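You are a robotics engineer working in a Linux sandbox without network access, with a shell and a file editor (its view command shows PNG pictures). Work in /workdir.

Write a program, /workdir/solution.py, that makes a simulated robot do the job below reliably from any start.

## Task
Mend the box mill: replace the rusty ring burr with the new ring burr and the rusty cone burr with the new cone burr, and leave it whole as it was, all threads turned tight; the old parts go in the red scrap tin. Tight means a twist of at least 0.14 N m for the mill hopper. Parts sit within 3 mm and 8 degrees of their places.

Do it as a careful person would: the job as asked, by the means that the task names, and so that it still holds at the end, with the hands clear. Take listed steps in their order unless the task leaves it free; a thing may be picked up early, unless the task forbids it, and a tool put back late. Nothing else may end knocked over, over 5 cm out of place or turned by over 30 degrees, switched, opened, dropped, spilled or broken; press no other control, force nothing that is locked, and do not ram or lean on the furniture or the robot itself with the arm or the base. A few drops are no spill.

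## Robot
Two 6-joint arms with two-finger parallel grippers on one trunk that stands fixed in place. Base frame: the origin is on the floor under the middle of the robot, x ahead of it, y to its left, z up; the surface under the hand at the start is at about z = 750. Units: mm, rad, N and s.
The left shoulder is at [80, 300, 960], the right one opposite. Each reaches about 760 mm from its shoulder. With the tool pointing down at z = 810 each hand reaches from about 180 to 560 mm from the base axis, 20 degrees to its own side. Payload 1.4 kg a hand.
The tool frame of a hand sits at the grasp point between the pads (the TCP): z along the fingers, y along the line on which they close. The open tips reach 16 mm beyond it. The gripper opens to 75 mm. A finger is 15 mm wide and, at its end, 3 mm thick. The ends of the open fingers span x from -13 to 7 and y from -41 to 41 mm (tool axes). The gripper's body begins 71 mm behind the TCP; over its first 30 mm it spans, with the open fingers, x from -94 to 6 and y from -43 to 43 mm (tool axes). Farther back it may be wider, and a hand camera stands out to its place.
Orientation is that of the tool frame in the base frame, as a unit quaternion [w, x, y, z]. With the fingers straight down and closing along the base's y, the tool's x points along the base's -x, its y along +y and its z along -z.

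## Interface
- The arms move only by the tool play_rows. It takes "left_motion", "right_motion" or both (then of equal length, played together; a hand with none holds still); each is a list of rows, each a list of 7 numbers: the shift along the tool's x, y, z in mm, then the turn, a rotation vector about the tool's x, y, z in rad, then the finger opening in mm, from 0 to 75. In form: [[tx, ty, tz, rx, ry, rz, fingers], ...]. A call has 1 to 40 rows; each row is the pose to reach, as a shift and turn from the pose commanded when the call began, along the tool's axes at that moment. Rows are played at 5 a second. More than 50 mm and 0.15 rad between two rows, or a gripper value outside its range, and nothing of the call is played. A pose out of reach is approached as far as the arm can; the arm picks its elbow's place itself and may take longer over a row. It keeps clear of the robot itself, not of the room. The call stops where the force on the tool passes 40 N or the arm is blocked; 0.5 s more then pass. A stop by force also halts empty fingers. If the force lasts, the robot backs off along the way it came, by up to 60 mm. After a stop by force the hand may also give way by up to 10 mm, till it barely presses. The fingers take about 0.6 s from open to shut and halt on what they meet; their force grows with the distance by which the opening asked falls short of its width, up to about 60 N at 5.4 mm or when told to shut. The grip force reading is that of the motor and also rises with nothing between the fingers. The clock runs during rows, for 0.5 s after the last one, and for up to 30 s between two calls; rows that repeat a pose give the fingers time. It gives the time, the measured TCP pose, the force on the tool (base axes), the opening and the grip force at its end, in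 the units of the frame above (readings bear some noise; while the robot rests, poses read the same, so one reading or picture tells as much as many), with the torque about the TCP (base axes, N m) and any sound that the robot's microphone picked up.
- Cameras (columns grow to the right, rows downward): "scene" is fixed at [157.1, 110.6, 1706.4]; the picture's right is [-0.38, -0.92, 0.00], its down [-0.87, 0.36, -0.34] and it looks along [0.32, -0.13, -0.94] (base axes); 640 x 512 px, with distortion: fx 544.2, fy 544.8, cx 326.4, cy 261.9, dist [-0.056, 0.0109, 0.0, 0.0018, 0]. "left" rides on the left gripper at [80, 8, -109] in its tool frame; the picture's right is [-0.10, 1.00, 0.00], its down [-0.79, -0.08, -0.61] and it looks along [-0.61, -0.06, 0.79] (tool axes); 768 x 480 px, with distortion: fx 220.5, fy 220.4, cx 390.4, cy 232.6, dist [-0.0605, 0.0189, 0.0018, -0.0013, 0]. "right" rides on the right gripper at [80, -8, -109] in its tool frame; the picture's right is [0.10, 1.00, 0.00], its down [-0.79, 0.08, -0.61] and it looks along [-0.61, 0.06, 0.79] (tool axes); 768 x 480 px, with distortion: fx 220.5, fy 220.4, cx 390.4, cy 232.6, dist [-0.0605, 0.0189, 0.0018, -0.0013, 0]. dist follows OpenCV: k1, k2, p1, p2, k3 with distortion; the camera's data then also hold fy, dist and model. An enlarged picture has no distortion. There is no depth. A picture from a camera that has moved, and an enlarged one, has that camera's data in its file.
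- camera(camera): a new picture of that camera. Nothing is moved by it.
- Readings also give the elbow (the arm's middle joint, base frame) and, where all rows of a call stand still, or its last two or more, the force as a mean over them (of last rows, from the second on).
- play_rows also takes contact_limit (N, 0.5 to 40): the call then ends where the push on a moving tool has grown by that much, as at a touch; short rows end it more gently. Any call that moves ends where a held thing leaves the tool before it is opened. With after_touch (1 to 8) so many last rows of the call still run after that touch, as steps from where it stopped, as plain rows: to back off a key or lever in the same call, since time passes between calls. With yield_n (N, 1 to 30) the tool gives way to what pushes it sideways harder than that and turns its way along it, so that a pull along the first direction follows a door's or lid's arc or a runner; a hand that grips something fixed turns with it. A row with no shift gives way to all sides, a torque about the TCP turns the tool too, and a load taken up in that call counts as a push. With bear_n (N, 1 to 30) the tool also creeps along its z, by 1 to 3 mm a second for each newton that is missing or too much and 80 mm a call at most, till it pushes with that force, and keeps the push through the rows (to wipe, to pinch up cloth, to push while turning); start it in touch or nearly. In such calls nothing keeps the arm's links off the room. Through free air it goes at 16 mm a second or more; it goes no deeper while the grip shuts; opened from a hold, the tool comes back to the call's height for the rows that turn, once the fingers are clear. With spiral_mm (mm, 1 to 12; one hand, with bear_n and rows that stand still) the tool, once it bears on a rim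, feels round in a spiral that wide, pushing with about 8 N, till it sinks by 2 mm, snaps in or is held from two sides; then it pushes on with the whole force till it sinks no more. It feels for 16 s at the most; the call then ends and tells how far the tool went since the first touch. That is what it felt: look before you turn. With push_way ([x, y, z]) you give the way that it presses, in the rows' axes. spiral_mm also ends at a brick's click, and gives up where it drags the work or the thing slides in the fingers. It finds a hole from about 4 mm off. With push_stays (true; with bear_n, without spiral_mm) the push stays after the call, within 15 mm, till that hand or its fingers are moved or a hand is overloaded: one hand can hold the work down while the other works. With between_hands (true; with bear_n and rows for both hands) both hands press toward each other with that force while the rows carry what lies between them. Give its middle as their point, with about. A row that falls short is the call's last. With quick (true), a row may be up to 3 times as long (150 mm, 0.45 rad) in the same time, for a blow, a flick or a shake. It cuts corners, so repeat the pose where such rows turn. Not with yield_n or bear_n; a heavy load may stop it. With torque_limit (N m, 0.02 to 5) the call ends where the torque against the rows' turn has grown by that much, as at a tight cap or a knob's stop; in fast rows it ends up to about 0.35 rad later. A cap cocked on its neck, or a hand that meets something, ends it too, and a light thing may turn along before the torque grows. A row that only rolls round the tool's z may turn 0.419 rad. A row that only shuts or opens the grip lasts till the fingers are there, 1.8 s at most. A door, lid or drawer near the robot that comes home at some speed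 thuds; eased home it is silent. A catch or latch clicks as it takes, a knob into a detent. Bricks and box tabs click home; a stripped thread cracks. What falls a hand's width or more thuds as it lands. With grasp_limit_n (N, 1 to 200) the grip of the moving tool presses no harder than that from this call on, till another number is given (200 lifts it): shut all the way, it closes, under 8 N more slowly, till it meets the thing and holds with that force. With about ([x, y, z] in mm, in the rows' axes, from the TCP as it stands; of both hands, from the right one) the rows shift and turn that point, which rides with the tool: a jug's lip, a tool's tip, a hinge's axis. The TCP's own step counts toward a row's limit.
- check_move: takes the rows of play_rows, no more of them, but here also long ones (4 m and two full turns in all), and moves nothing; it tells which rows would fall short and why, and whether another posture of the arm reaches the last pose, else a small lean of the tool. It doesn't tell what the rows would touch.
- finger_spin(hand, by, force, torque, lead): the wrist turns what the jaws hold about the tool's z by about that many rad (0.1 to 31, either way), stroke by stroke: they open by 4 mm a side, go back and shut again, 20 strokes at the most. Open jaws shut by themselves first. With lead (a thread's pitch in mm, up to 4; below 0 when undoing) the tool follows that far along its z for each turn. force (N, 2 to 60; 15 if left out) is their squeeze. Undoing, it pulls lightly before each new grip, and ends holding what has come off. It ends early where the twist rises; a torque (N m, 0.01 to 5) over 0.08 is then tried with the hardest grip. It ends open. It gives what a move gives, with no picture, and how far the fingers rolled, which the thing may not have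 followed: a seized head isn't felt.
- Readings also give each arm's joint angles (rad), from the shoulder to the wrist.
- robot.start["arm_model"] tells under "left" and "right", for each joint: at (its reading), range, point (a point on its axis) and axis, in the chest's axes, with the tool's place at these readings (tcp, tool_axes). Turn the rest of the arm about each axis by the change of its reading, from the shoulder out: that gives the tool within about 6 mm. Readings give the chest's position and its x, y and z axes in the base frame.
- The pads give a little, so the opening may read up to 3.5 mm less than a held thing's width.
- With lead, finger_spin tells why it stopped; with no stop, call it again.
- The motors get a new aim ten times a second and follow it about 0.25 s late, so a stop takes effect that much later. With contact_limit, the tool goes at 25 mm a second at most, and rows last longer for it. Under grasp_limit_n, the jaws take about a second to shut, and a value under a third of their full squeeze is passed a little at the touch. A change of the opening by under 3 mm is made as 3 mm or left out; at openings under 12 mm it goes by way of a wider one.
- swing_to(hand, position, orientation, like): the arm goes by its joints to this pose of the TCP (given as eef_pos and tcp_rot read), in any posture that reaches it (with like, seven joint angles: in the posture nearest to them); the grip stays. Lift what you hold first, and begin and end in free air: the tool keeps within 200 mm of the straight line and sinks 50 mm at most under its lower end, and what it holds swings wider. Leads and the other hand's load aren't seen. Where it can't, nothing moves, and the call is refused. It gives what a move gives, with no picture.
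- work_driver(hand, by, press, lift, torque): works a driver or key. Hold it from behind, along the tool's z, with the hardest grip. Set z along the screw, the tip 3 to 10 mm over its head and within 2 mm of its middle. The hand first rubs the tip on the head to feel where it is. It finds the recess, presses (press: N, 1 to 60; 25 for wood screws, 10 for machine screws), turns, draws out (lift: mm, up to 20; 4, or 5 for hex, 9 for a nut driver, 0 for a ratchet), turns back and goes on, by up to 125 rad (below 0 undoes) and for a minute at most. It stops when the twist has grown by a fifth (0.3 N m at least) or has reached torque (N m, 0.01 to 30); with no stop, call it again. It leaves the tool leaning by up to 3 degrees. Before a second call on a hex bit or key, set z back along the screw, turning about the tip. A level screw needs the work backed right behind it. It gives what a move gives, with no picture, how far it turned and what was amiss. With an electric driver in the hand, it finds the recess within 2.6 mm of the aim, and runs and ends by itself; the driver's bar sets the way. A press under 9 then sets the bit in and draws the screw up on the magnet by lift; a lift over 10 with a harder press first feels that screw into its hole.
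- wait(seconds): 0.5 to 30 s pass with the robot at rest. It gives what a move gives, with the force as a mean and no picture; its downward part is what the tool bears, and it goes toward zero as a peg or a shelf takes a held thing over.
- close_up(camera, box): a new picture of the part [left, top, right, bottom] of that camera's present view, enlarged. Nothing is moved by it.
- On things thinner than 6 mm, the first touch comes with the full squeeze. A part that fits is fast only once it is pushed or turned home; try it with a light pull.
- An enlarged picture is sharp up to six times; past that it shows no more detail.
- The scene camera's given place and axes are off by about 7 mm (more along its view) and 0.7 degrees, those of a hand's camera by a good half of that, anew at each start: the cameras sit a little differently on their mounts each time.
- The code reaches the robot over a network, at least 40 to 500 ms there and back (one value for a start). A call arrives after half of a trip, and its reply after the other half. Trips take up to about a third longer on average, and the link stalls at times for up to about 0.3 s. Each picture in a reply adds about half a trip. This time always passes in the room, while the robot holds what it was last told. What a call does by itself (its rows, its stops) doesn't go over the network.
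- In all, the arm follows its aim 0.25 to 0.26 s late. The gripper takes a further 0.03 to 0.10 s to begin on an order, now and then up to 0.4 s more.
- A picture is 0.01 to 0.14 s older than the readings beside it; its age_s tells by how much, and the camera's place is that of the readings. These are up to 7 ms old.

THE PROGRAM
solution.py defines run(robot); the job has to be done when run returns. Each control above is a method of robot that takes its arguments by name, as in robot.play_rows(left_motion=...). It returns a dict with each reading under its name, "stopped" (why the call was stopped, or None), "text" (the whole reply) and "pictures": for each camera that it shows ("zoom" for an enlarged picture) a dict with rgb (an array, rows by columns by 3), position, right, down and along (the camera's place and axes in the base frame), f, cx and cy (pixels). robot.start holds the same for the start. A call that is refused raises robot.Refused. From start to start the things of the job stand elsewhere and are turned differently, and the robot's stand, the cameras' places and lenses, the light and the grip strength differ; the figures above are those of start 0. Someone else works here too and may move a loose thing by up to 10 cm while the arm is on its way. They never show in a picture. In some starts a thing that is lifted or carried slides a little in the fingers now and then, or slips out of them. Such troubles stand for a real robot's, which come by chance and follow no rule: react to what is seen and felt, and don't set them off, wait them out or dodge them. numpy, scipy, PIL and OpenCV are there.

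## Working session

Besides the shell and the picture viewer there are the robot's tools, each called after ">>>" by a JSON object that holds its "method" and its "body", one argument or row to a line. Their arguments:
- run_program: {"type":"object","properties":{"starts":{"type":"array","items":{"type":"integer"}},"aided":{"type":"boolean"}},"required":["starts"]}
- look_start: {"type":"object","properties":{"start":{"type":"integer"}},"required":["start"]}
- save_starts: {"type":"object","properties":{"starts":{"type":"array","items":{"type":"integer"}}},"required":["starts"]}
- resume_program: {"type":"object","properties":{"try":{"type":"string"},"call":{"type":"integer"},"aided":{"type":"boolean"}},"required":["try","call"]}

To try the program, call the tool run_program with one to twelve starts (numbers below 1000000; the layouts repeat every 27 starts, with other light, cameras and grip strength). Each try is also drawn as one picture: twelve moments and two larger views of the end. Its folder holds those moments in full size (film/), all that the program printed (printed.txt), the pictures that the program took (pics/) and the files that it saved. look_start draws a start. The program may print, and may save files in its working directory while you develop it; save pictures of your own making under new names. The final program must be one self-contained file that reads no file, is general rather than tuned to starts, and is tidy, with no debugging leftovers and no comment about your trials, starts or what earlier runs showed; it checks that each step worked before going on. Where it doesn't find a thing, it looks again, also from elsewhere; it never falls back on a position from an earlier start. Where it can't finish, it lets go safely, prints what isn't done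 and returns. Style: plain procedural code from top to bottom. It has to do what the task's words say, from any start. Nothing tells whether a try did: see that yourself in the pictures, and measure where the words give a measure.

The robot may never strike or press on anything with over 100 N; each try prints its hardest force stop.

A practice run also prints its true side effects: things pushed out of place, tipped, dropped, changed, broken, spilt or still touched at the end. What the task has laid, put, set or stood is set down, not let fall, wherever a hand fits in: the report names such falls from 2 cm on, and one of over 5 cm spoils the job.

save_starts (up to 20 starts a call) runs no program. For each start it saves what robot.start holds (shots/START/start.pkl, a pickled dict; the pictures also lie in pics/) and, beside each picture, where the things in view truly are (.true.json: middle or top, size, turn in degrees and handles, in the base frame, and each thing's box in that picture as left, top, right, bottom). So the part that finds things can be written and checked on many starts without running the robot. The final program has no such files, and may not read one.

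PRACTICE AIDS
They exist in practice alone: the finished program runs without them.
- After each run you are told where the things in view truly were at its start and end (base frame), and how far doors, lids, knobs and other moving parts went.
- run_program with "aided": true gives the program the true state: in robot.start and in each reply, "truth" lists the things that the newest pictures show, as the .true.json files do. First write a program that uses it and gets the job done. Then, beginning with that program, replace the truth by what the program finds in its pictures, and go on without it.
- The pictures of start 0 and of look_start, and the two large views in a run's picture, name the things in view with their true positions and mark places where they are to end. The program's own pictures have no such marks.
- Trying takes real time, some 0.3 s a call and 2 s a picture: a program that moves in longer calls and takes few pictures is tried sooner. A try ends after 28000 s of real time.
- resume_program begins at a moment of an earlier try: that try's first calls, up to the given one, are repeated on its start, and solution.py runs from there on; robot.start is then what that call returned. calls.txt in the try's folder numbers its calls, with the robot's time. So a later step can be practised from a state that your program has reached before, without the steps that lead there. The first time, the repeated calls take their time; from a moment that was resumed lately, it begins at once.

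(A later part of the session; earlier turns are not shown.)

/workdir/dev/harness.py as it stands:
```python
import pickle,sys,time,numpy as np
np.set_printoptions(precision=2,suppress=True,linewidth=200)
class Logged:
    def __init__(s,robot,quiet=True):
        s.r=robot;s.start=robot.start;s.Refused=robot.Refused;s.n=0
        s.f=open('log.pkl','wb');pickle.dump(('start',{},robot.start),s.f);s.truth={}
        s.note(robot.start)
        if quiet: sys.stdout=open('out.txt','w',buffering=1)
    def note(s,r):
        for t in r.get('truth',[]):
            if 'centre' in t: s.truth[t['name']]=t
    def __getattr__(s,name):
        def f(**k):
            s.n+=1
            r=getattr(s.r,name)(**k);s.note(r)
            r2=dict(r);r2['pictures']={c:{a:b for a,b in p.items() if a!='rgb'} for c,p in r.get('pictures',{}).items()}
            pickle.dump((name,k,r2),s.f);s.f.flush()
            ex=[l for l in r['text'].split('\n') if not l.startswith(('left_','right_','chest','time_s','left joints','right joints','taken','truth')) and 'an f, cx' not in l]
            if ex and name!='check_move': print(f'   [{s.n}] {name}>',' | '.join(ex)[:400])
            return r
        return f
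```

>>> {"method": "run_program", "body": {
  "starts": [193,220,197,199,204,212,213,221,203,205,211,214]
}}

```text
start 193: the program ran to its end; ended at 836 s after 577 calls; force stops 0; side effects: none; picture: runs/044_start193/film.png
truly, at the start (base frame, mm): box mill middle [416.0, -60.0, 826.0], turned -176.0 degrees; new ring burr middle [218.0, -479.0, 771.0], turned -102.0 degrees; new cone burr middle [116.0, -486.0, 783.0], turned 33.0 degrees; mill hopper middle [416.0, -60.0, 860.0], turned -176.0 degrees; mill crank middle [381.0, -62.0, 906.0], turned -176.0 degrees; rusty ring burr middle [416.0, -60.0, 845.0], turned -176.0 degrees; rusty cone burr middle [416.0, -60.0, 852.0], turned -176.0 degrees; red scrap tin top [303.0, -266.0, 754.0], turned -166.0 degrees; red scrap tin middle [303.0, -266.0, 764.0], turned -166.0 degrees; box mill leaflet middle [537.0, -537.0, 883.0], turned -135.0 degrees; spares board middle [168.0, -451.0, 758.0], turned -135.0 degrees; shallow washing basket middle [742.0, 233.0, 772.0], turned -45.0 degrees; blue gym shorts middle [755.0, 232.0, 785.0], its own corners (two of the hem, then the upper outer ends) [[808.0, 240.0, 755.0], [724.0, 295.0, 755.0], [752.0, 322.0, 774.0], [840.0, 303.0, 756.0]], the middle of its top edge [693.0, 292.0, 807.0], 21% lying open
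truly, at the end (base frame, mm): box mill middle [415.0, -60.0, 826.0], turned -176.0 degrees; new ring burr middle [416.0, -61.0, 845.0], turned -28.0 degrees; new cone burr middle [415.0, -59.0, 852.0], turned -130.0 degrees; mill hopper middle [415.0, -60.0, 860.0], turned -170.0 degrees; mill crank middle [381.0, -62.0, 906.0], turned -176.0 degrees; rusty ring burr middle [270.0, -263.0, 764.0], turned 159.0 degrees; rusty cone burr middle [317.0, -263.0, 771.0], turned 168.0 degrees; red scrap tin top [303.0, -266.0, 754.0], turned -166.0 degrees; box mill leaflet middle [537.0, -537.0, 883.0], turned -135.0 degrees; spares board middle [168.0, -451.0, 758.0], turned -135.0 degrees; red scrap tin middle [303.0, -266.0, 764.0], turned -166.0 degrees
Trouble: the new cone lies otherwise than it seemed
Trouble: the hopper is not where it was
Trouble: the crank slipped from the fingers
The mill is mended and the old burrs are in the tin.

start 220: the program ran to its end; ended at 744 s after 527 calls; force stops 0; side effects: none; picture: runs/044_start220/film.png
truly, at the start (base frame, mm): box mill middle [416.0, -60.0, 826.0], turned -176.0 degrees; new ring burr middle [218.0, -479.0, 771.0], turned -102.0 degrees; new cone burr middle [116.0, -486.0, 783.0], turned 33.0 degrees; mill hopper middle [416.0, -60.0, 860.0], turned -176.0 degrees; mill crank middle [381.0, -62.0, 906.0], turned -176.0 degrees; rusty ring burr middle [416.0, -60.0, 845.0], turned -176.0 degrees; rusty cone burr middle [416.0, -60.0, 852.0], turned -176.0 degrees; red scrap tin top [303.0, -266.0, 754.0], turned -166.0 degrees; red scrap tin middle [303.0, -266.0, 764.0], turned -166.0 degrees; box mill leaflet middle [537.0, -537.0, 883.0], turned -135.0 degrees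; spares board middle [168.0, -451.0, 758.0], turned -135.0 degrees; shallow washing basket middle [742.0, 233.0, 772.0], turned -45.0 degrees; blue gym shorts middle [755.0, 232.0, 785.0], its own corners (two of the hem, then the upper outer ends) [[808.0, 240.0, 755.0], [724.0, 295.0, 755.0], [752.0, 322.0, 774.0], [840.0, 303.0, 756.0]], the middle of its top edge [693.0, 292.0, 807.0], 21% lying open
truly, at the end (base frame, mm): box mill middle [415.0, -59.0, 826.0], turned -177.0 degrees; new ring burr middle [416.0, -60.0, 845.0], turned -15.0 degrees; new cone burr middle [415.0, -59.0, 852.0], turned 145.0 degrees; mill hopper middle [415.0, -59.0, 860.0], turned -140.0 degrees; mill crank middle [381.0, -61.0, 906.0], turned -177.0 degrees; rusty ring burr middle [271.0, -274.0, 764.0], turned 180.0 degrees; rusty cone burr middle [317.0, -265.0, 771.0], turned 160.0 degrees; red scrap tin top [303.0, -266.0, 754.0], turned -166.0 degrees; box mill leaflet middle [537.0, -537.0, 883.0], turned -135.0 degrees; spares board middle [168.0, -451.0, 758.0], turned -135.0 degrees; red scrap tin middle [303.0, -266.0, 764.0], turned -166.0 degrees
Trouble: no hand can move the new cone
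The mill is mended and the old burrs are in the tin.

start 197: the program ran to its end; ended at 777 s after 470 calls; force stops 0; side effects: none; picture: runs/044_start197/film.png
truly, at the start (base frame, mm): box mill middle [479.0, -53.0, 826.0], turned -128.0 degrees; new ring burr middle [385.0, -405.0, 770.0], turned -141.0 degrees; new cone burr middle [284.0, -429.0, 783.0], turned -98.0 degrees; mill hopper middle [479.0, -53.0, 860.0], turned -128.0 degrees; mill crank middle [458.0, -80.0, 906.0], turned -128.0 degrees; rusty ring burr middle [479.0, -53.0, 845.0], turned -128.0 degrees; rusty cone burr middle [479.0, -53.0, 852.0], turned -128.0 degrees; red scrap tin top [542.0, -258.0, 754.0], turned 6.0 degrees; spares board middle [310.0, -380.0, 758.0], turned -135.0 degrees; red scrap tin middle [542.0, -258.0, 764.0], turned 6.0 degrees; box mill leaflet middle [679.0, -466.0, 883.0], turned -135.0 degrees
truly, at the end (base frame, mm): box mill middle [479.0, -53.0, 826.0], turned -128.0 degrees; new ring burr middle [319.0, -16.0, 760.0], turned -36.0 degrees; new cone burr middle [284.0, -429.0, 783.0], turned -98.0 degrees; mill hopper middle [593.0, 38.0, 779.0], turned -159.0 degrees; mill crank middle [378.0, -224.0, 765.0], turned -90.0 degrees; rusty ring burr middle [478.0, -54.0, 845.0], turned -128.0 degrees; rusty cone burr middle [479.0, -53.0, 852.0], turned -128.0 degrees; red scrap tin top [542.0, -258.0, 754.0], turned 6.0 degrees; spares board middle [310.0, -380.0, 758.0], turned -135.0 degrees; red scrap tin middle [542.0, -258.0, 764.0], turned 6.0 degrees; box mill leaflet middle [679.0, -466.0, 883.0], turned -135.0 degrees
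truly, parts that move: green mailer right front ear turns from 90 (shut) to 0 (open) degrees: -0 at the start, -0 to -0 on the way, -0 at the end; green mailer front wall turns from 90 (shut) to 0 (open) degrees: 0 at the start, 0 to 0 on the way, 0 at the end; green mailer left front ear turns from 90 (shut) to 0 (open) degrees: -0 at the start, -0 to -0 on the way, -0 at the end
Trouble: the hopper slipped from the fingers
Trouble: no hand can move the hopper
Trouble: no hand can move the hopper
Trouble: no hand can move the hopper
Trouble: no hand can move the hopper
Trouble: no hand can move the hopper
Not done: take the hopper off; put the rusty cone burr in the tin; put the rusty ring burr in the tin; fit the new ring burr; fit the new cone burr; screw the hopper on tight; push the crank on

start 199: the program ran to its end; ended at 660 s after 416 calls; force stops 0; side effects: none; picture: runs/044_start199/film.png
truly, at the start (base frame, mm): box mill middle [487.0, 251.0, 826.0], turned -78.0 degrees; new ring burr middle [484.0, -140.0, 770.0], turned -171.0 degrees; new cone burr middle [505.0, -267.0, 783.0], turned 96.0 degrees; mill hopper middle [487.0, 251.0, 860.0], turned -78.0 degrees; mill crank middle [494.0, 217.0, 906.0], turned -78.0 degrees; rusty ring burr middle [487.0, 251.0, 845.0], turned -78.0 degrees; rusty cone burr middle [487.0, 251.0, 852.0], turned -78.0 degrees; red scrap tin top [621.0, -3.0, 754.0], turned -97.0 degrees; spares board middle [538.0, -200.0, 758.0], turned -90.0 degrees; red scrap tin middle [621.0, -3.0, 764.0], turned -97.0 degrees; shallow washing basket middle [460.0, 690.0, 772.0], turned 0.0 degrees; blue gym shorts middle [470.0, 698.0, 785.0], its own corners (two of the hem, then the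 upper outer ends) [[501.0, 741.0, 755.0], [403.0, 721.0, 755.0], [404.0, 759.0, 774.0], [480.0, 808.0, 756.0]], the middle of its top edge [384.0, 696.0, 807.0], 21% lying open
truly, at the end (base frame, mm): box mill middle [487.0, 251.0, 826.0], turned -78.0 degrees; new ring burr middle [487.0, 251.0, 845.0], turned -56.0 degrees; new cone burr middle [487.0, 250.0, 852.0], turned -153.0 degrees; mill hopper middle [487.0, 251.0, 860.0], turned -55.0 degrees; mill crank middle [493.0, 217.0, 906.0], turned -79.0 degrees; rusty ring burr middle [652.0, 13.0, 764.0], turned -91.0 degrees; rusty cone burr middle [611.0, 7.0, 771.0], turned -89.0 degrees; red scrap tin top [621.0, -3.0, 754.0], turned -97.0 degrees; blue gym shorts middle [470.0, 698.0, 785.0], its own corners (two of the hem, then the upper outer ends) [[501.0, 741.0, 755.0], [403.0, 721.0, 755.0], [404.0, 759.0, 774.0], [480.0, 808.0, 756.0]], the middle of its top edge [384.0, 696.0, 807.0], 21% lying open; shallow washing basket middle [460.0, 690.0, 772.0], turned 0.0 degrees; spares board middle [538.0, -200.0, 758.0], turned -90.0 degrees
The mill is mended and the old burrs are in the tin.

start 204: the program ran to its end; ended at 863 s after 460 calls; force stops 0; side effects: none; picture: runs/044_start204/film.png
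truly, at the start (base frame, mm): box mill middle [444.0, 193.0, 826.0], turned -92.0 degrees; new ring burr middle [497.0, -218.0, 771.0], turned -112.0 degrees; new cone burr middle [502.0, -45.0, 759.0], turned 19.0 degrees; mill hopper middle [444.0, 193.0, 860.0], turned -92.0 degrees; mill crank middle [442.0, 159.0, 906.0], turned -92.0 degrees; rusty ring burr middle [444.0, 193.0, 845.0], turned -92.0 degrees; rusty cone burr middle [444.0, 193.0, 852.0], turned -92.0 degrees; red scrap tin top [613.0, 92.0, 754.0], turned 50.0 degrees; spares board middle [538.0, -150.0, 758.0], turned -90.0 degrees; red scrap tin middle [613.0, 92.0, 764.0], turned 50.0 degrees
truly, at the end (base frame, mm): box mill middle [443.0, 194.0, 826.0], turned -92.0 degrees; new ring burr middle [443.0, 194.0, 845.0], turned -17.0 degrees; new cone burr middle [444.0, 194.0, 852.0], turned 180.0 degrees; mill hopper middle [443.0, 194.0, 860.0], turned -42.0 degrees; mill crank middle [441.0, 159.0, 906.0], turned -93.0 degrees; rusty ring burr middle [603.0, 73.0, 764.0], turned -60.0 degrees; rusty cone burr middle [645.0, 72.0, 771.0], turned -136.0 degrees; red scrap tin top [613.0, 92.0, 754.0], turned 50.0 degrees; blue gym shorts middle [470.0, 748.0, 785.0], its own corners (two of the hem, then the upper outer ends) [[501.0, 791.0, 755.0], [403.0, 771.0, 755.0], [404.0, 809.0, 774.0], [480.0, 858.0, 756.0]], the middle of its top edge [384.0, 746.0, 807.0], 21% lying open; shallow washing basket middle [460.0, 740.0, 772.0], turned 0.0 degrees; spares board middle [538.0, -150.0, 758.0], turned -90.0 degrees
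Trouble: the tin is not where it was
Trouble: the new cone lies otherwise than it seemed
Trouble: the crank slipped from the fingers
Trouble: the crank lies otherwise than it seemed
Trouble: there is no room for the rusty cone as it is held
The mill is mended and the old burrs are in the tin.

start 212: the program ran to its end; ended at 684 s after 438 calls; force stops 0; side effects: none; picture: runs/044_start212/film.png
truly, at the start (base frame, mm): box mill middle [460.0, 259.0, 826.0], turned -55.0 degrees; new ring burr middle [509.0, -120.0, 776.0], turned -57.0 degrees; new cone burr middle [600.0, -211.0, 759.0], turned 161.0 degrees; mill hopper middle [460.0, 259.0, 860.0], turned -55.0 degrees; mill crank middle [480.0, 231.0, 906.0], turned -55.0 degrees; rusty ring burr middle [460.0, 259.0, 845.0], turned -55.0 degrees; rusty cone burr middle [460.0, 259.0, 852.0], turned -55.0 degrees; red scrap tin top [621.0, 61.0, 754.0], turned 180.0 degrees; spares board middle [538.0, -100.0, 758.0], turned -90.0 degrees; shallow washing basket middle [460.0, 790.0, 772.0], turned 0.0 degrees; blue gym shorts middle [470.0, 798.0, 785.0], its own corners (two of the hem, then the upper outer ends) [[501.0, 841.0, 755.0], [403.0, 821.0, 755.0], [404.0, 859.0, 774.0], [480.0, 908.0, 756.0]], the middle of its top edge [384.0, 796.0, 807.0], 21% lying open; red scrap tin middle [621.0, 61.0, 764.0], turned 180.0 degrees
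truly, at the end (base frame, mm): box mill middle [460.0, 259.0, 826.0], turned -56.0 degrees; new ring burr middle [461.0, 259.0, 845.0], turned 27.0 degrees; new cone burr middle [461.0, 260.0, 852.0], turned 114.0 degrees; mill hopper middle [460.0, 259.0, 860.0], turned -5.0 degrees; mill crank middle [480.0, 231.0, 906.0], turned -56.0 degrees; rusty ring burr middle [637.0, 72.0, 764.0], turned -30.0 degrees; rusty cone burr middle [586.0, 56.0, 771.0], turned -52.0 degrees; red scrap tin top [621.0, 61.0, 754.0], turned 180.0 degrees
The mill is mended and the old burrs are in the tin.

start 213: the program ran to its end; ended at 699 s after 406 calls; force stops 0; side effects: none; picture: runs/044_start213/film.png
truly, at the start (base frame, mm): box mill middle [518.0, 244.0, 826.0], turned -68.0 degrees; new ring burr middle [517.0, -137.0, 776.0], turned 54.0 degrees; new cone burr middle [540.0, -248.0, 783.0], turned -136.0 degrees; mill hopper middle [518.0, 244.0, 860.0], turned -68.0 degrees; mill crank middle [531.0, 212.0, 906.0], turned -68.0 degrees; rusty ring burr middle [518.0, 244.0, 845.0], turned -68.0 degrees; rusty cone burr middle [518.0, 244.0, 852.0], turned -68.0 degrees; red scrap tin top [618.0, 27.0, 754.0], turned -81.0 degrees; spares board middle [538.0, -200.0, 758.0], turned -90.0 degrees; red scrap tin middle [618.0, 27.0, 764.0], turned -81.0 degrees; shallow washing basket middle [460.0, 690.0, 772.0], turned 0.0 degrees; blue gym shorts middle [470.0, 698.0, 785.0], its own corners (two of the hem, then the upper outer ends) [[501.0, 741.0, 755.0], [403.0, 721.0, 755.0], [404.0, 759.0, 774.0], [480.0, 808.0, 756.0]], the middle of its top edge [384.0, 696.0, 807.0], 21% lying open
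truly, at the end (base frame, mm): box mill middle [519.0, 246.0, 826.0], turned -69.0 degrees; new ring burr middle [519.0, 246.0, 845.0], turned 117.0 degrees; new cone burr middle [519.0, 246.0, 852.0], turned -65.0 degrees; mill hopper middle [519.0, 246.0, 860.0], turned 4.0 degrees; mill crank middle [532.0, 214.0, 906.0], turned -69.0 degrees; rusty ring burr middle [648.0, 16.0, 764.0], turned -79.0 degrees; rusty cone burr middle [607.0, 30.0, 771.0], turned -67.0 degrees; red scrap tin top [618.0, 27.0, 754.0], turned -81.0 degrees; blue gym shorts middle [470.0, 698.0, 785.0], its own corners (two of the hem, then the upper outer ends) [[501.0, 741.0, 755.0], [403.0, 721.0, 755.0], [404.0, 759.0, 774.0], [480.0, 808.0, 756.0]], the middle of its top edge [384.0, 696.0, 807.0], 21% lying open; shallow washing basket middle [460.0, 690.0, 772.0], turned 0.0 degrees; spares board middle [538.0, -200.0, 758.0], turned -90.0 degrees
Trouble: the new ring slipped from the fingers
The mill is mended and the old burrs are in the tin.

start 221: the program ran to its end; ended at 630 s after 404 calls; force stops 0; side effects: none; picture: runs/044_start221/film.png
truly, at the start (base frame, mm): box mill middle [485.0, 301.0, 826.0], turned -141.0 degrees; new ring burr middle [530.0, -80.0, 770.0], turned 152.0 degrees; new cone burr middle [473.0, -89.0, 783.0], turned 93.0 degrees; mill hopper middle [485.0, 301.0, 860.0], turned -141.0 degrees; mill crank middle [458.0, 279.0, 906.0], turned -141.0 degrees; rusty ring burr middle [485.0, 301.0, 845.0], turned -141.0 degrees; rusty cone burr middle [485.0, 301.0, 852.0], turned -141.0 degrees; red scrap tin top [567.0, 96.0, 754.0], turned 91.0 degrees; spares board middle [488.0, -150.0, 758.0], turned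 -90.0 degrees; red scrap tin middle [567.0, 96.0, 764.0], turned 91.0 degrees
truly, at the end (base frame, mm): box mill middle [484.0, 302.0, 826.0], turned -141.0 degrees; new ring burr middle [484.0, 302.0, 845.0], turned -144.0 degrees; new cone burr middle [484.0, 302.0, 852.0], turned 145.0 degrees; mill hopper middle [484.0, 302.0, 860.0], turned -97.0 degrees; mill crank middle [458.0, 280.0, 906.0], turned -140.0 degrees; rusty ring burr middle [592.0, 84.0, 764.0], turned -150.0 degrees; rusty cone burr middle [551.0, 106.0, 771.0], turned -150.0 degrees; red scrap tin top [567.0, 96.0, 754.0], turned 91.0 degrees; blue gym shorts middle [420.0, 748.0, 785.0], its own corners (two of the hem, then the upper outer ends) [[451.0, 791.0, 755.0], [353.0, 771.0, 755.0], [354.0, 809.0, 774.0], [430.0, 858.0, 756.0]], the middle of its top edge [334.0, 746.0, 807.0], 21% lying open; shallow washing basket middle [410.0, 740.0, 772.0], turned 0.0 degrees; spares board middle [488.0, -150.0, 758.0], turned -90.0 degrees
The mill is mended and the old burrs are in the tin.

start 203: the program ran to its end; ended at 724 s after 407 calls; force stops 0; side effects: none; picture: runs/044_start203/film.png
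truly, at the start (base frame, mm): box mill middle [512.0, 204.0, 826.0], turned -64.0 degrees; new ring burr middle [529.0, -302.0, 776.0], turned -19.0 degrees; new cone burr middle [407.0, -188.0, 759.0], turned -76.0 degrees; mill hopper middle [512.0, 204.0, 860.0], turned -64.0 degrees; mill crank middle [528.0, 173.0, 906.0], turned -64.0 degrees; rusty ring burr middle [512.0, 204.0, 845.0], turned -64.0 degrees; rusty cone burr middle [512.0, 204.0, 852.0], turned -64.0 degrees; red scrap tin top [561.0, -1.0, 754.0], turned -39.0 degrees; spares board middle [488.0, -250.0, 758.0], turned -90.0 degrees; shallow washing basket middle [410.0, 640.0, 772.0], turned 0.0 degrees; blue gym shorts middle [420.0, 648.0, 785.0], its own corners (two of the hem, then the upper outer ends) [[451.0, 691.0, 755.0], [353.0, 671.0, 755.0], [354.0, 709.0, 774.0], [430.0, 758.0, 756.0]], the middle of its top edge [334.0, 646.0, 807.0], 21% lying open; red scrap tin middle [561.0, -1.0, 764.0], turned -39.0 degrees
truly, at the end (base frame, mm): box mill middle [510.0, 201.0, 826.0], turned -67.0 degrees; new ring burr middle [509.0, 201.0, 845.0], turned 74.0 degrees; new cone burr middle [510.0, 200.0, 852.0], turned 97.0 degrees; mill hopper middle [510.0, 201.0, 860.0], turned 23.0 degrees; mill crank middle [524.0, 169.0, 906.0], turned -67.0 degrees; rusty ring burr middle [572.0, -6.0, 764.0], turned -69.0 degrees; rusty cone burr middle [538.0, 19.0, 771.0], turned -81.0 degrees; red scrap tin top [561.0, -1.0, 754.0], turned -39.0 degrees; blue gym shorts middle [420.0, 648.0, 785.0], its own corners (two of the hem, then the upper outer ends) [[451.0, 691.0, 755.0], [353.0, 671.0, 755.0], [354.0, 709.0, 774.0], [430.0, 758.0, 756.0]], the middle of its top edge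 [334.0, 646.0, 807.0], 21% lying open; shallow washing basket middle [410.0, 640.0, 772.0], turned 0.0 degrees; spares board middle [488.0, -250.0, 758.0], turned -90.0 degrees
Trouble: the new cone slipped from the fingers
The mill is mended and the old burrs are in the tin.

start 205: the program ran to its end; ended at 643 s after 400 calls; force stops 0; side effects: none; picture: runs/044_start205/film.png
truly, at the start (base frame, mm): box mill middle [454.0, 183.0, 826.0], turned -97.0 degrees; new ring burr middle [445.0, -215.0, 776.0], turned -165.0 degrees; new cone burr middle [411.0, -276.0, 759.0], turned -107.0 degrees; mill hopper middle [454.0, 183.0, 860.0], turned -97.0 degrees; mill crank middle [449.0, 149.0, 906.0], turned -97.0 degrees; rusty ring burr middle [454.0, 183.0, 845.0], turned -97.0 degrees; red scrap tin top [550.0, -51.0, 754.0], turned -48.0 degrees; spares board middle [488.0, -250.0, 758.0], turned -90.0 degrees; red scrap tin middle [550.0, -51.0, 764.0], turned -48.0 degrees; shallow washing basket middle [410.0, 640.0, 772.0], turned 0.0 degrees; blue gym shorts middle [420.0, 648.0, 785.0], its own corners (two of the hem, then the upper outer ends) [[451.0, 691.0, 755.0], [353.0, 671.0, 755.0], [354.0, 709.0, 774.0], [430.0, 758.0, 756.0]], the middle of its top edge [334.0, 646.0, 807.0], 21% lying open
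truly, at the end (base frame, mm): box mill middle [454.0, 183.0, 826.0], turned -98.0 degrees; new ring burr middle [454.0, 183.0, 845.0], turned -72.0 degrees; new cone burr middle [453.0, 183.0, 852.0], turned 151.0 degrees; mill hopper middle [454.0, 183.0, 860.0], turned -55.0 degrees; mill crank middle [452.0, 149.0, 906.0], turned -92.0 degrees; rusty ring burr middle [577.0, -64.0, 764.0], turned -110.0 degrees; rusty cone burr middle [534.0, -32.0, 771.0], turned -108.0 degrees; red scrap tin top [550.0, -51.0, 754.0], turned -48.0 degrees; blue gym shorts middle [420.0, 648.0, 785.0], its own corners (two of the hem, then the upper outer ends) [[451.0, 691.0, 755.0], [353.0, 671.0, 755.0], [354.0, 709.0, 774.0], [430.0, 758.0, 756.0]], the middle of its top edge [334.0, 646.0, 807.0], 21% lying open; shallow washing basket middle [410.0, 640.0, 772.0], turned 0.0 degrees; spares board middle [488.0, -250.0, 758.0], turned -90.0 degrees
The mill is mended and the old burrs are in the tin.

start 211: the program ran to its end; ended at 906 s after 488 calls; force stops 0; side effects: none; picture: runs/044_start211/film.png
truly, at the start (base frame, mm): box mill middle [495.0, 255.0, 826.0], turned -114.0 degrees; new ring burr middle [440.0, -342.0, 770.0], turned 180.0 degrees; new cone burr middle [453.0, -266.0, 783.0], turned 92.0 degrees; mill hopper middle [495.0, 255.0, 860.0], turned -114.0 degrees; mill crank middle [481.0, 223.0, 906.0], turned -114.0 degrees; rusty cone burr middle [495.0, 255.0, 852.0], turned -114.0 degrees; red scrap tin top [402.0, 8.0, 754.0], turned -126.0 degrees; spares board middle [438.0, -250.0, 758.0], turned -90.0 degrees; red scrap tin middle [402.0, 8.0, 764.0], turned -126.0 degrees; blue gym shorts middle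 [370.0, 648.0, 785.0], its own corners (two of the hem, then the upper outer ends) [[401.0, 691.0, 755.0], [303.0, 671.0, 755.0], [304.0, 709.0, 774.0], [380.0, 758.0, 756.0]], the middle of its top edge [284.0, 646.0, 807.0], 21% lying open; shallow washing basket middle [360.0, 640.0, 772.0], turned 0.0 degrees; maple fudge box middle [372.0, -215.0, 444.0], turned -90.0 degrees
truly, at the end (base frame, mm): box mill middle [495.0, 256.0, 826.0], turned -115.0 degrees; new ring burr middle [495.0, 257.0, 845.0], turned -30.0 degrees; new cone burr middle [495.0, 255.0, 852.0], turned -118.0 degrees; mill hopper middle [495.0, 256.0, 860.0], turned -65.0 degrees; mill crank middle [480.0, 225.0, 906.0], turned -116.0 degrees; rusty ring burr middle [396.0, -28.0, 764.0], turned 160.0 degrees; rusty cone burr middle [403.0, 8.0, 771.0], turned -151.0 degrees; red scrap tin top [402.0, 8.0, 754.0], turned -126.0 degrees; blue gym shorts middle [370.0, 648.0, 785.0], its own corners (two of the hem, then the upper outer ends) [[401.0, 691.0, 755.0], [303.0, 671.0, 755.0], [304.0, 709.0, 774.0], [380.0, 758.0, 756.0]], the middle of its top edge [284.0, 646.0, 807.0], 21% lying open; shallow washing basket middle [360.0, 640.0, 772.0], turned 0.0 degrees; spares board middle [438.0, -250.0, 758.0], turned -90.0 degrees
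truly, parts that move: green mailer front wall turns from 90 (shut) to 0 (open) degrees: 0 at the start, 0 to 0 on the way, 0 at the end; green mailer right front ear turns from 90 (shut) to 0 (open) degrees: -0 at the start, -0 to -0 on the way, -0 at the end
Trouble: the new cone slipped from the fingers
The mill is mended and the old burrs are in the tin.

start 214: the program ran to its end; ended at 607 s after 255 calls; force stops 0; side effects: none; picture: runs/044_start214/film.png
truly, at the start (base frame, mm): box mill middle [450.0, 246.0, 826.0], turned -109.0 degrees; new ring burr middle [455.0, -212.0, 776.0], turned -10.0 degrees; new cone burr middle [457.0, -302.0, 783.0], turned -9.0 degrees; mill hopper middle [450.0, 246.0, 860.0], turned -109.0 degrees; mill crank middle [438.0, 214.0, 906.0], turned -109.0 degrees; rusty ring burr middle [450.0, 246.0, 845.0], turned -109.0 degrees; rusty cone burr middle [450.0, 246.0, 852.0], turned -109.0 degrees; red scrap tin top [404.0, -26.0, 754.0], turned 34.0 degrees; spares board middle [438.0, -250.0, 758.0], turned -90.0 degrees; red scrap tin middle [404.0, -26.0, 764.0], turned 34.0 degrees; shallow washing basket middle [360.0, 640.0, 772.0], turned 0.0 degrees; blue gym shorts middle [370.0, 648.0, 785.0], its own corners (two of the hem, then the upper outer ends) [[401.0, 691.0, 755.0], [303.0, 671.0, 755.0], [304.0, 709.0, 774.0], [380.0, 758.0, 756.0]], the middle of its top edge [284.0, 646.0, 807.0], 21% lying open; box mill leaflet middle [760.0, -50.0, 883.0], turned -90.0 degrees
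truly, at the end (base frame, mm): box mill middle [450.0, 246.0, 826.0], turned -109.0 degrees; new ring burr middle [272.0, 57.0, 760.0], turned 59.0 degrees; new cone burr middle [250.0, -64.0, 767.0], turned 21.0 degrees; mill hopper middle [450.0, 246.0, 860.0], turned -109.0 degrees; mill crank middle [271.0, 68.0, 760.0], turned 5.0 degrees; rusty ring burr middle [450.0, 246.0, 845.0], turned -109.0 degrees; rusty cone burr middle [450.0, 246.0, 852.0], turned -109.0 degrees; red scrap tin top [404.0, -26.0, 754.0], turned 34.0 degrees; blue gym shorts middle [370.0, 648.0, 785.0], its own corners (two of the hem, then the upper outer ends) [[401.0, 691.0, 755.0], [303.0, 671.0, 755.0], [304.0, 709.0, 774.0], [380.0, 758.0, 756.0]], the middle of its top edge [284.0, 646.0, 807.0], 21% lying open; shallow washing basket middle [360.0, 640.0, 772.0], turned 0.0 degrees; spares board middle [438.0, -250.0, 758.0], turned -90.0 degrees
Trouble: the crank slipped from the fingers
Trouble: the crank lies otherwise than it seemed
Trouble: no hand can move the crank
Trouble: the crank lies otherwise than it seemed
Trouble: no hand can move the crank
Trouble: the crank lies otherwise than it seemed
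Not done: take the crank off; take the hopper off; put the rusty cone burr in the tin; put the rusty ring burr in the tin; fit the new ring burr; fit the new cone burr; screw the hopper on tight; push the crank on
```

```bash
cd /workdir; md5sum solution.py; for k in 197 214; do echo == $k; cat runs/044_start$k/printed.txt; ls runs/044_start$k/pics | wc -l; ls runs/044_start$k/pics | tr '\n' ' '; echo; done; sed -n 1,5p runs/044_start197/calls.txt | cut -c1-300; cat dev/sol_dev.py; cat dev/mont.py
```

```text
e4ca15191dfb6e9f115c5eac9400717a  solution.py
== 197
Trouble: the hopper slipped from the fingers
Trouble: no hand can move the hopper
Trouble: no hand can move the hopper
Trouble: no hand can move the hopper
Trouble: no hand can move the hopper
Trouble: no hand can move the hopper
Not done: take the hopper off; put the rusty cone burr in the tin; put the rusty ring burr in the tin; fit the new ring burr; fit the new cone burr; screw the hopper on tight; push the crank on
390
000_left.json 000_left.png 000_right.json 000_right.png 000_scene.json 000_scene.png 002_left.json 002_left.png 003_zoom.json 003_zoom.png 005_zoom.json 005_zoom.png 009_right.json 009_right.png 010_zoom.json 010_zoom.png 012_zoom.json 012_zoom.png 015_zoom.json 015_zoom.png 016_zoom.json 016_zoom.png 018_zoom.json 018_zoom.png 021_zoom.json 021_zoom.png 023_zoom.json 023_zoom.png 026_zoom.json 026_zoom.png 028_zoom.json 028_zoom.png 030_zoom.json 030_zoom.png 034_zoom.json 034_zoom.png 036_zoom.json 036_zoom.png 037_zoom.json 037_zoom.png 040_zoom.json 040_zoom.png 043_zoom.json 043_zoom.png 045_zoom.json 045_zoom.png 047_zoom.json 047_zoom.png 052_zoom.json 052_zoom.png 054_zoom.json 054_zoom.png 057_zoom.json 057_zoom.png 058_zoom.json 058_zoom.png 061_zoom.json 061_zoom.png 063_zoom.json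 063_zoom.png 065_zoom.json 065_zoom.png 072_zoom.json 072_zoom.png 075_zoom.json 075_zoom.png 077_zoom.json 077_zoom.png 079_zoom.json 079_zoom.png 087_zoom.json 087_zoom.png 089_zoom.json 089_zoom.png 092_zoom.json 092_zoom.png 095_zoom.json 095_zoom.png 098_zoom.json 098_zoom.png 100_zoom.json 100_zoom.png 108_zoom.json 108_zoom.png 110_zoom.json 110_zoom.png 112_zoom.json 112_zoom.png 117_zoom.json 117_zoom.png 119_zoom.json 119_zoom.png 121_zoom.json 121_zoom.png 128_zoom.json 128_zoom.png 130_zoom.json 130_zoom.png 132_zoom.json 132_zoom.png 136_zoom.json 136_zoom.png 138_zoom.json 138_zoom.png 140_zoom.json 140_zoom.png 142_zoom.json 142_zoom.png 147_zoom.json 147_zoom.png 149_zoom.json 149_zoom.png 152_zoom.json 152_zoom.png 153_zoom.json 153_zoom.png 155_zoom.json 155_zoom.png 156_zoom.json 156_zoom.png 158_zoom.json 158_zoom.png 160_zoom.json 160_zoom.png 162_zoom.json 162_zoom.png 164_zoom.json 164_zoom.png 166_zoom.json 166_zoom.png 168_zoom.json 168_zoom.png 172_zoom.json 172_zoom.png 177_zoom.json 177_zoom.png 179_zoom.json 179_zoom.png 181_zoom.json 181_zoom.png 183_zoom.json 183_zoom.png 192_zoom.json 192_zoom.png 194_zoom.json 194_zoom.png 196_zoom.json 196_zoom.png 201_zoom.json 201_zoom.png 203_zoom.json 203_zoom.png 205_zoom.json 205_zoom.png 207_zoom.json 207_zoom.png 209_zoom.json 209_zoom.png 211_zoom.json 211_zoom.png 222_zoom.json 222_zoom.png 225_zoom.json 225_zoom.png 227_zoom.json 227_zoom.png 239_zoom.json 239_zoom.png 241_zoom.json 241_zoom.png 243_zoom.json 243_zoom.png 254_zoom.json 254_zoom.png 256_zoom.json 256_zoom.png 258_zoom.json 258_zoom.png 268_zoom.json 268_zoom.png 270_zoom.json 270_zoom.png 272_zoom.json 272_zoom.png 279_zoom.json 279_zoom.png 281_zoom.json 281_zoom.png 288_zoom.json 288_zoom.png 292_zoom.json 292_zoom.png 294_zoom.json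 294_zoom.png 296_zoom.json 296_zoom.png 299_zoom.json 299_zoom.png 302_zoom.json 302_zoom.png 304_zoom.json 304_zoom.png 306_zoom.json 306_zoom.png 309_zoom.json 309_zoom.png 311_zoom.json 311_zoom.png 313_zoom.json 313_zoom.png 315_zoom.json 315_zoom.png 318_zoom.json 318_zoom.png 320_zoom.json 320_zoom.png 322_zoom.json 322_zoom.png 326_zoom.json 326_zoom.png 327_zoom.json 327_zoom.png 329_zoom.json 329_zoom.png 330_zoom.json 330_zoom.png 332_zoom.json 332_zoom.png 334_zoom.json 334_zoom.png 336_zoom.json 336_zoom.png 339_zoom.json 339_zoom.png 341_zoom.json 341_zoom.png 344_zoom.json 344_zoom.png 346_zoom.json 346_zoom.png 348_zoom.json 348_zoom.png 350_zoom.json 350_zoom.png 352_zoom.json 352_zoom.png 354_zoom.json 354_zoom.png 357_zoom.json 357_zoom.png 359_zoom.json 359_zoom.png 361_zoom.json 361_zoom.png 363_zoom.json 363_zoom.png 366_zoom.json 366_zoom.png 369_zoom.json 369_zoom.png 371_zoom.json 371_zoom.png 373_zoom.json 373_zoom.png 376_zoom.json 376_zoom.png 378_zoom.json 378_zoom.png 380_zoom.json 380_zoom.png 383_zoom.json 383_zoom.png 385_zoom.json 385_zoom.png 387_zoom.json 387_zoom.png 389_zoom.json 389_zoom.png 393_zoom.json 393_zoom.png 394_zoom.json 394_zoom.png 396_zoom.json 396_zoom.png 397_zoom.json 397_zoom.png 401_zoom.json 401_zoom.png 403_zoom.json 403_zoom.png 405_zoom.json 405_zoom.png 407_zoom.json 407_zoom.png 410_zoom.json 410_zoom.png 413_zoom.json 413_zoom.png 415_zoom.json 415_zoom.png 417_zoom.json 417_zoom.png 419_zoom.json 419_zoom.png 421_zoom.json 421_zoom.png 423_zoom.json 423_zoom.png 425_zoom.json 425_zoom.png 427_zoom.json 427_zoom.png 429_zoom.json 429_zoom.png 431_zoom.json 431_zoom.png 433_zoom.json 433_zoom.png 435_zoom.json 435_zoom.png 440_zoom.json 440_zoom.png 442_zoom.json 442_zoom.png 444_zoom.json 444_zoom.png 446_zoom.json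 446_zoom.png 450_zoom.json 450_zoom.png 452_zoom.json 452_zoom.png 453_zoom.json 453_zoom.png 454_zoom.json 454_zoom.png 455_zoom.json 455_zoom.png 458_zoom.json 458_zoom.png 460_zoom.json 460_zoom.png 462_zoom.json 462_zoom.png 464_zoom.json 464_zoom.png 467_zoom.json 467_zoom.png 469_zoom.json 469_zoom.png 471_zoom.json 471_zoom.png 475_zoom.json 475_zoom.png 477_zoom.json 477_zoom.png 479_zoom.json 479_zoom.png 481_zoom.json 481_zoom.png 483_zoom.json 483_zoom.png 485_zoom.json 485_zoom.png 487_zoom.json 487_zoom.png 489_zoom.json 489_zoom.png 491_zoom.json 491_zoom.png 493_zoom.json 493_zoom.png 495_zoom.json 495_zoom.png 497_zoom.json 497_zoom.png 502_zoom.json 502_zoom.png 504_zoom.json 504_zoom.png 506_zoom.json 506_zoom.png 509_zoom.json 509_zoom.png 510_zoom.json 510_zoom.png 511_zoom.json 511_zoom.png 512_zoom.json 512_zoom.png 
== 214
Trouble: the crank slipped from the fingers
Trouble: the crank lies otherwise than it seemed
Trouble: no hand can move the crank
Trouble: the crank lies otherwise than it seemed
Trouble: no hand can move the crank
Trouble: the crank lies otherwise than it seemed
Not done: take the crank off; take the hopper off; put the rusty cone burr in the tin; put the rusty ring burr in the tin; fit the new ring burr; fit the new cone burr; screw the hopper on tight; push the crank on
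224
000_left.json 000_left.png 000_right.json 000_right.png 000_scene.json 000_scene.png 002_left.json 002_left.png 003_zoom.json 003_zoom.png 005_zoom.json 005_zoom.png 009_right.json 009_right.png 010_zoom.json 010_zoom.png 014_zoom.json 014_zoom.png 015_zoom.json 015_zoom.png 018_zoom.json 018_zoom.png 020_zoom.json 020_zoom.png 023_zoom.json 023_zoom.png 027_zoom.json 027_zoom.png 028_zoom.json 028_zoom.png 030_zoom.json 030_zoom.png 033_zoom.json 033_zoom.png 035_zoom.json 035_zoom.png 038_zoom.json 038_zoom.png 040_zoom.json 040_zoom.png 042_zoom.json 042_zoom.png 046_zoom.json 046_zoom.png 048_zoom.json 048_zoom.png 052_zoom.json 052_zoom.png 053_zoom.json 053_zoom.png 057_zoom.json 057_zoom.png 060_zoom.json 060_zoom.png 062_zoom.json 062_zoom.png 064_zoom.json 064_zoom.png 068_zoom.json 068_zoom.png 070_zoom.json 070_zoom.png 072_zoom.json 072_zoom.png 076_zoom.json 076_zoom.png 079_zoom.json 079_zoom.png 080_zoom.json 080_zoom.png 082_zoom.json 082_zoom.png 091_zoom.json 091_zoom.png 094_zoom.json 094_zoom.png 096_zoom.json 096_zoom.png 098_zoom.json 098_zoom.png 105_zoom.json 105_zoom.png 107_zoom.json 107_zoom.png 109_zoom.json 109_zoom.png 113_zoom.json 113_zoom.png 115_zoom.json 115_zoom.png 117_zoom.json 117_zoom.png 120_zoom.json 120_zoom.png 122_zoom.json 122_zoom.png 125_zoom.json 125_zoom.png 128_zoom.json 128_zoom.png 129_zoom.json 129_zoom.png 131_zoom.json 131_zoom.png 137_zoom.json 137_zoom.png 139_zoom.json 139_zoom.png 145_zoom.json 145_zoom.png 148_zoom.json 148_zoom.png 158_zoom.json 158_zoom.png 161_zoom.json 161_zoom.png 163_zoom.json 163_zoom.png 165_zoom.json 165_zoom.png 168_zoom.json 168_zoom.png 169_zoom.json 169_zoom.png 171_zoom.json 171_zoom.png 172_zoom.json 172_zoom.png 174_zoom.json 174_zoom.png 175_zoom.json 175_zoom.png 177_zoom.json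 177_zoom.png 178_zoom.json 178_zoom.png 180_zoom.json 180_zoom.png 183_zoom.json 183_zoom.png 185_zoom.json 185_zoom.png 188_zoom.json 188_zoom.png 189_zoom.json 189_zoom.png 191_zoom.json 191_zoom.png 192_zoom.json 192_zoom.png 194_zoom.json 194_zoom.png 195_zoom.json 195_zoom.png 197_zoom.json 197_zoom.png 199_zoom.json 199_zoom.png 201_zoom.json 201_zoom.png 204_zoom.json 204_zoom.png 205_zoom.json 205_zoom.png 207_zoom.json 207_zoom.png 208_zoom.json 208_zoom.png 210_zoom.json 210_zoom.png 211_zoom.json 211_zoom.png 213_zoom.json 213_zoom.png 214_zoom.json 214_zoom.png 216_zoom.json 216_zoom.png 219_zoom.json 219_zoom.png 223_zoom.json 223_zoom.png 226_zoom.json 226_zoom.png 227_zoom.json 227_zoom.png 231_zoom.json 231_zoom.png 233_zoom.json 233_zoom.png 235_zoom.json 235_zoom.png 244_zoom.json 244_zoom.png 246_zoom.json 246_zoom.png 248_zoom.json 248_zoom.png 251_zoom.json 251_zoom.png 252_zoom.json 252_zoom.png 257_zoom.json 257_zoom.png 259_zoom.json 259_zoom.png 261_zoom.json 261_zoom.png 270_zoom.json 270_zoom.png 272_zoom.json 272_zoom.png 274_zoom.json 274_zoom.png 277_zoom.json 277_zoom.png 278_zoom.json 278_zoom.png 283_zoom.json 283_zoom.png 285_zoom.json 285_zoom.png 287_zoom.json 287_zoom.png 
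1 2.5 s play_rows
2 2.6 s camera
3 5.9 s close_up
4 9.3 s close_up
5 12.0 s play_rows
import sys; sys.path.insert(0,'/workdir/dev')
import core
from harness import Logged
def run(robot): core.run(Logged(robot))
import sys,glob,numpy as np
from PIL import Image
def mont(ims,out='/workdir/v.png',cols=3,w=640):
    L=[]
    for im in ims:
        if isinstance(im,str): im=Image.open(im).convert('RGB')
        else: im=Image.fromarray(np.ascontiguousarray(im))
        L.append(im.resize((w,int(round(im.height*w/im.width))),Image.LANCZOS))
    h=max(i.height for i in L);rows=(len(L)+cols-1)//cols
    M=Image.new('RGB',(w*min(cols,len(L)),h*rows))
    for i,im in enumerate(L): M.paste(im,(w*(i%cols),h*(i//cols)))
    M.save(out)
if __name__=='__main__':
    run=sorted(glob.glob(f'/workdir/runs/{int(sys.argv[1]):03d}_*'))[0]
    fs=[f for f in sorted(glob.glob(run+'/pics/*.png')) if '/000_' not in f]
    idx=eval(sys.argv[2]) if len(sys.argv)>2 else range(len(fs))
    print(len(fs))
    mont([fs[i] for i in idx],cols=int(sys.argv[3]) if len(sys.argv)>3 else 3,w=int(sys.argv[4]) if len(sys.argv)>4 else 640)
```

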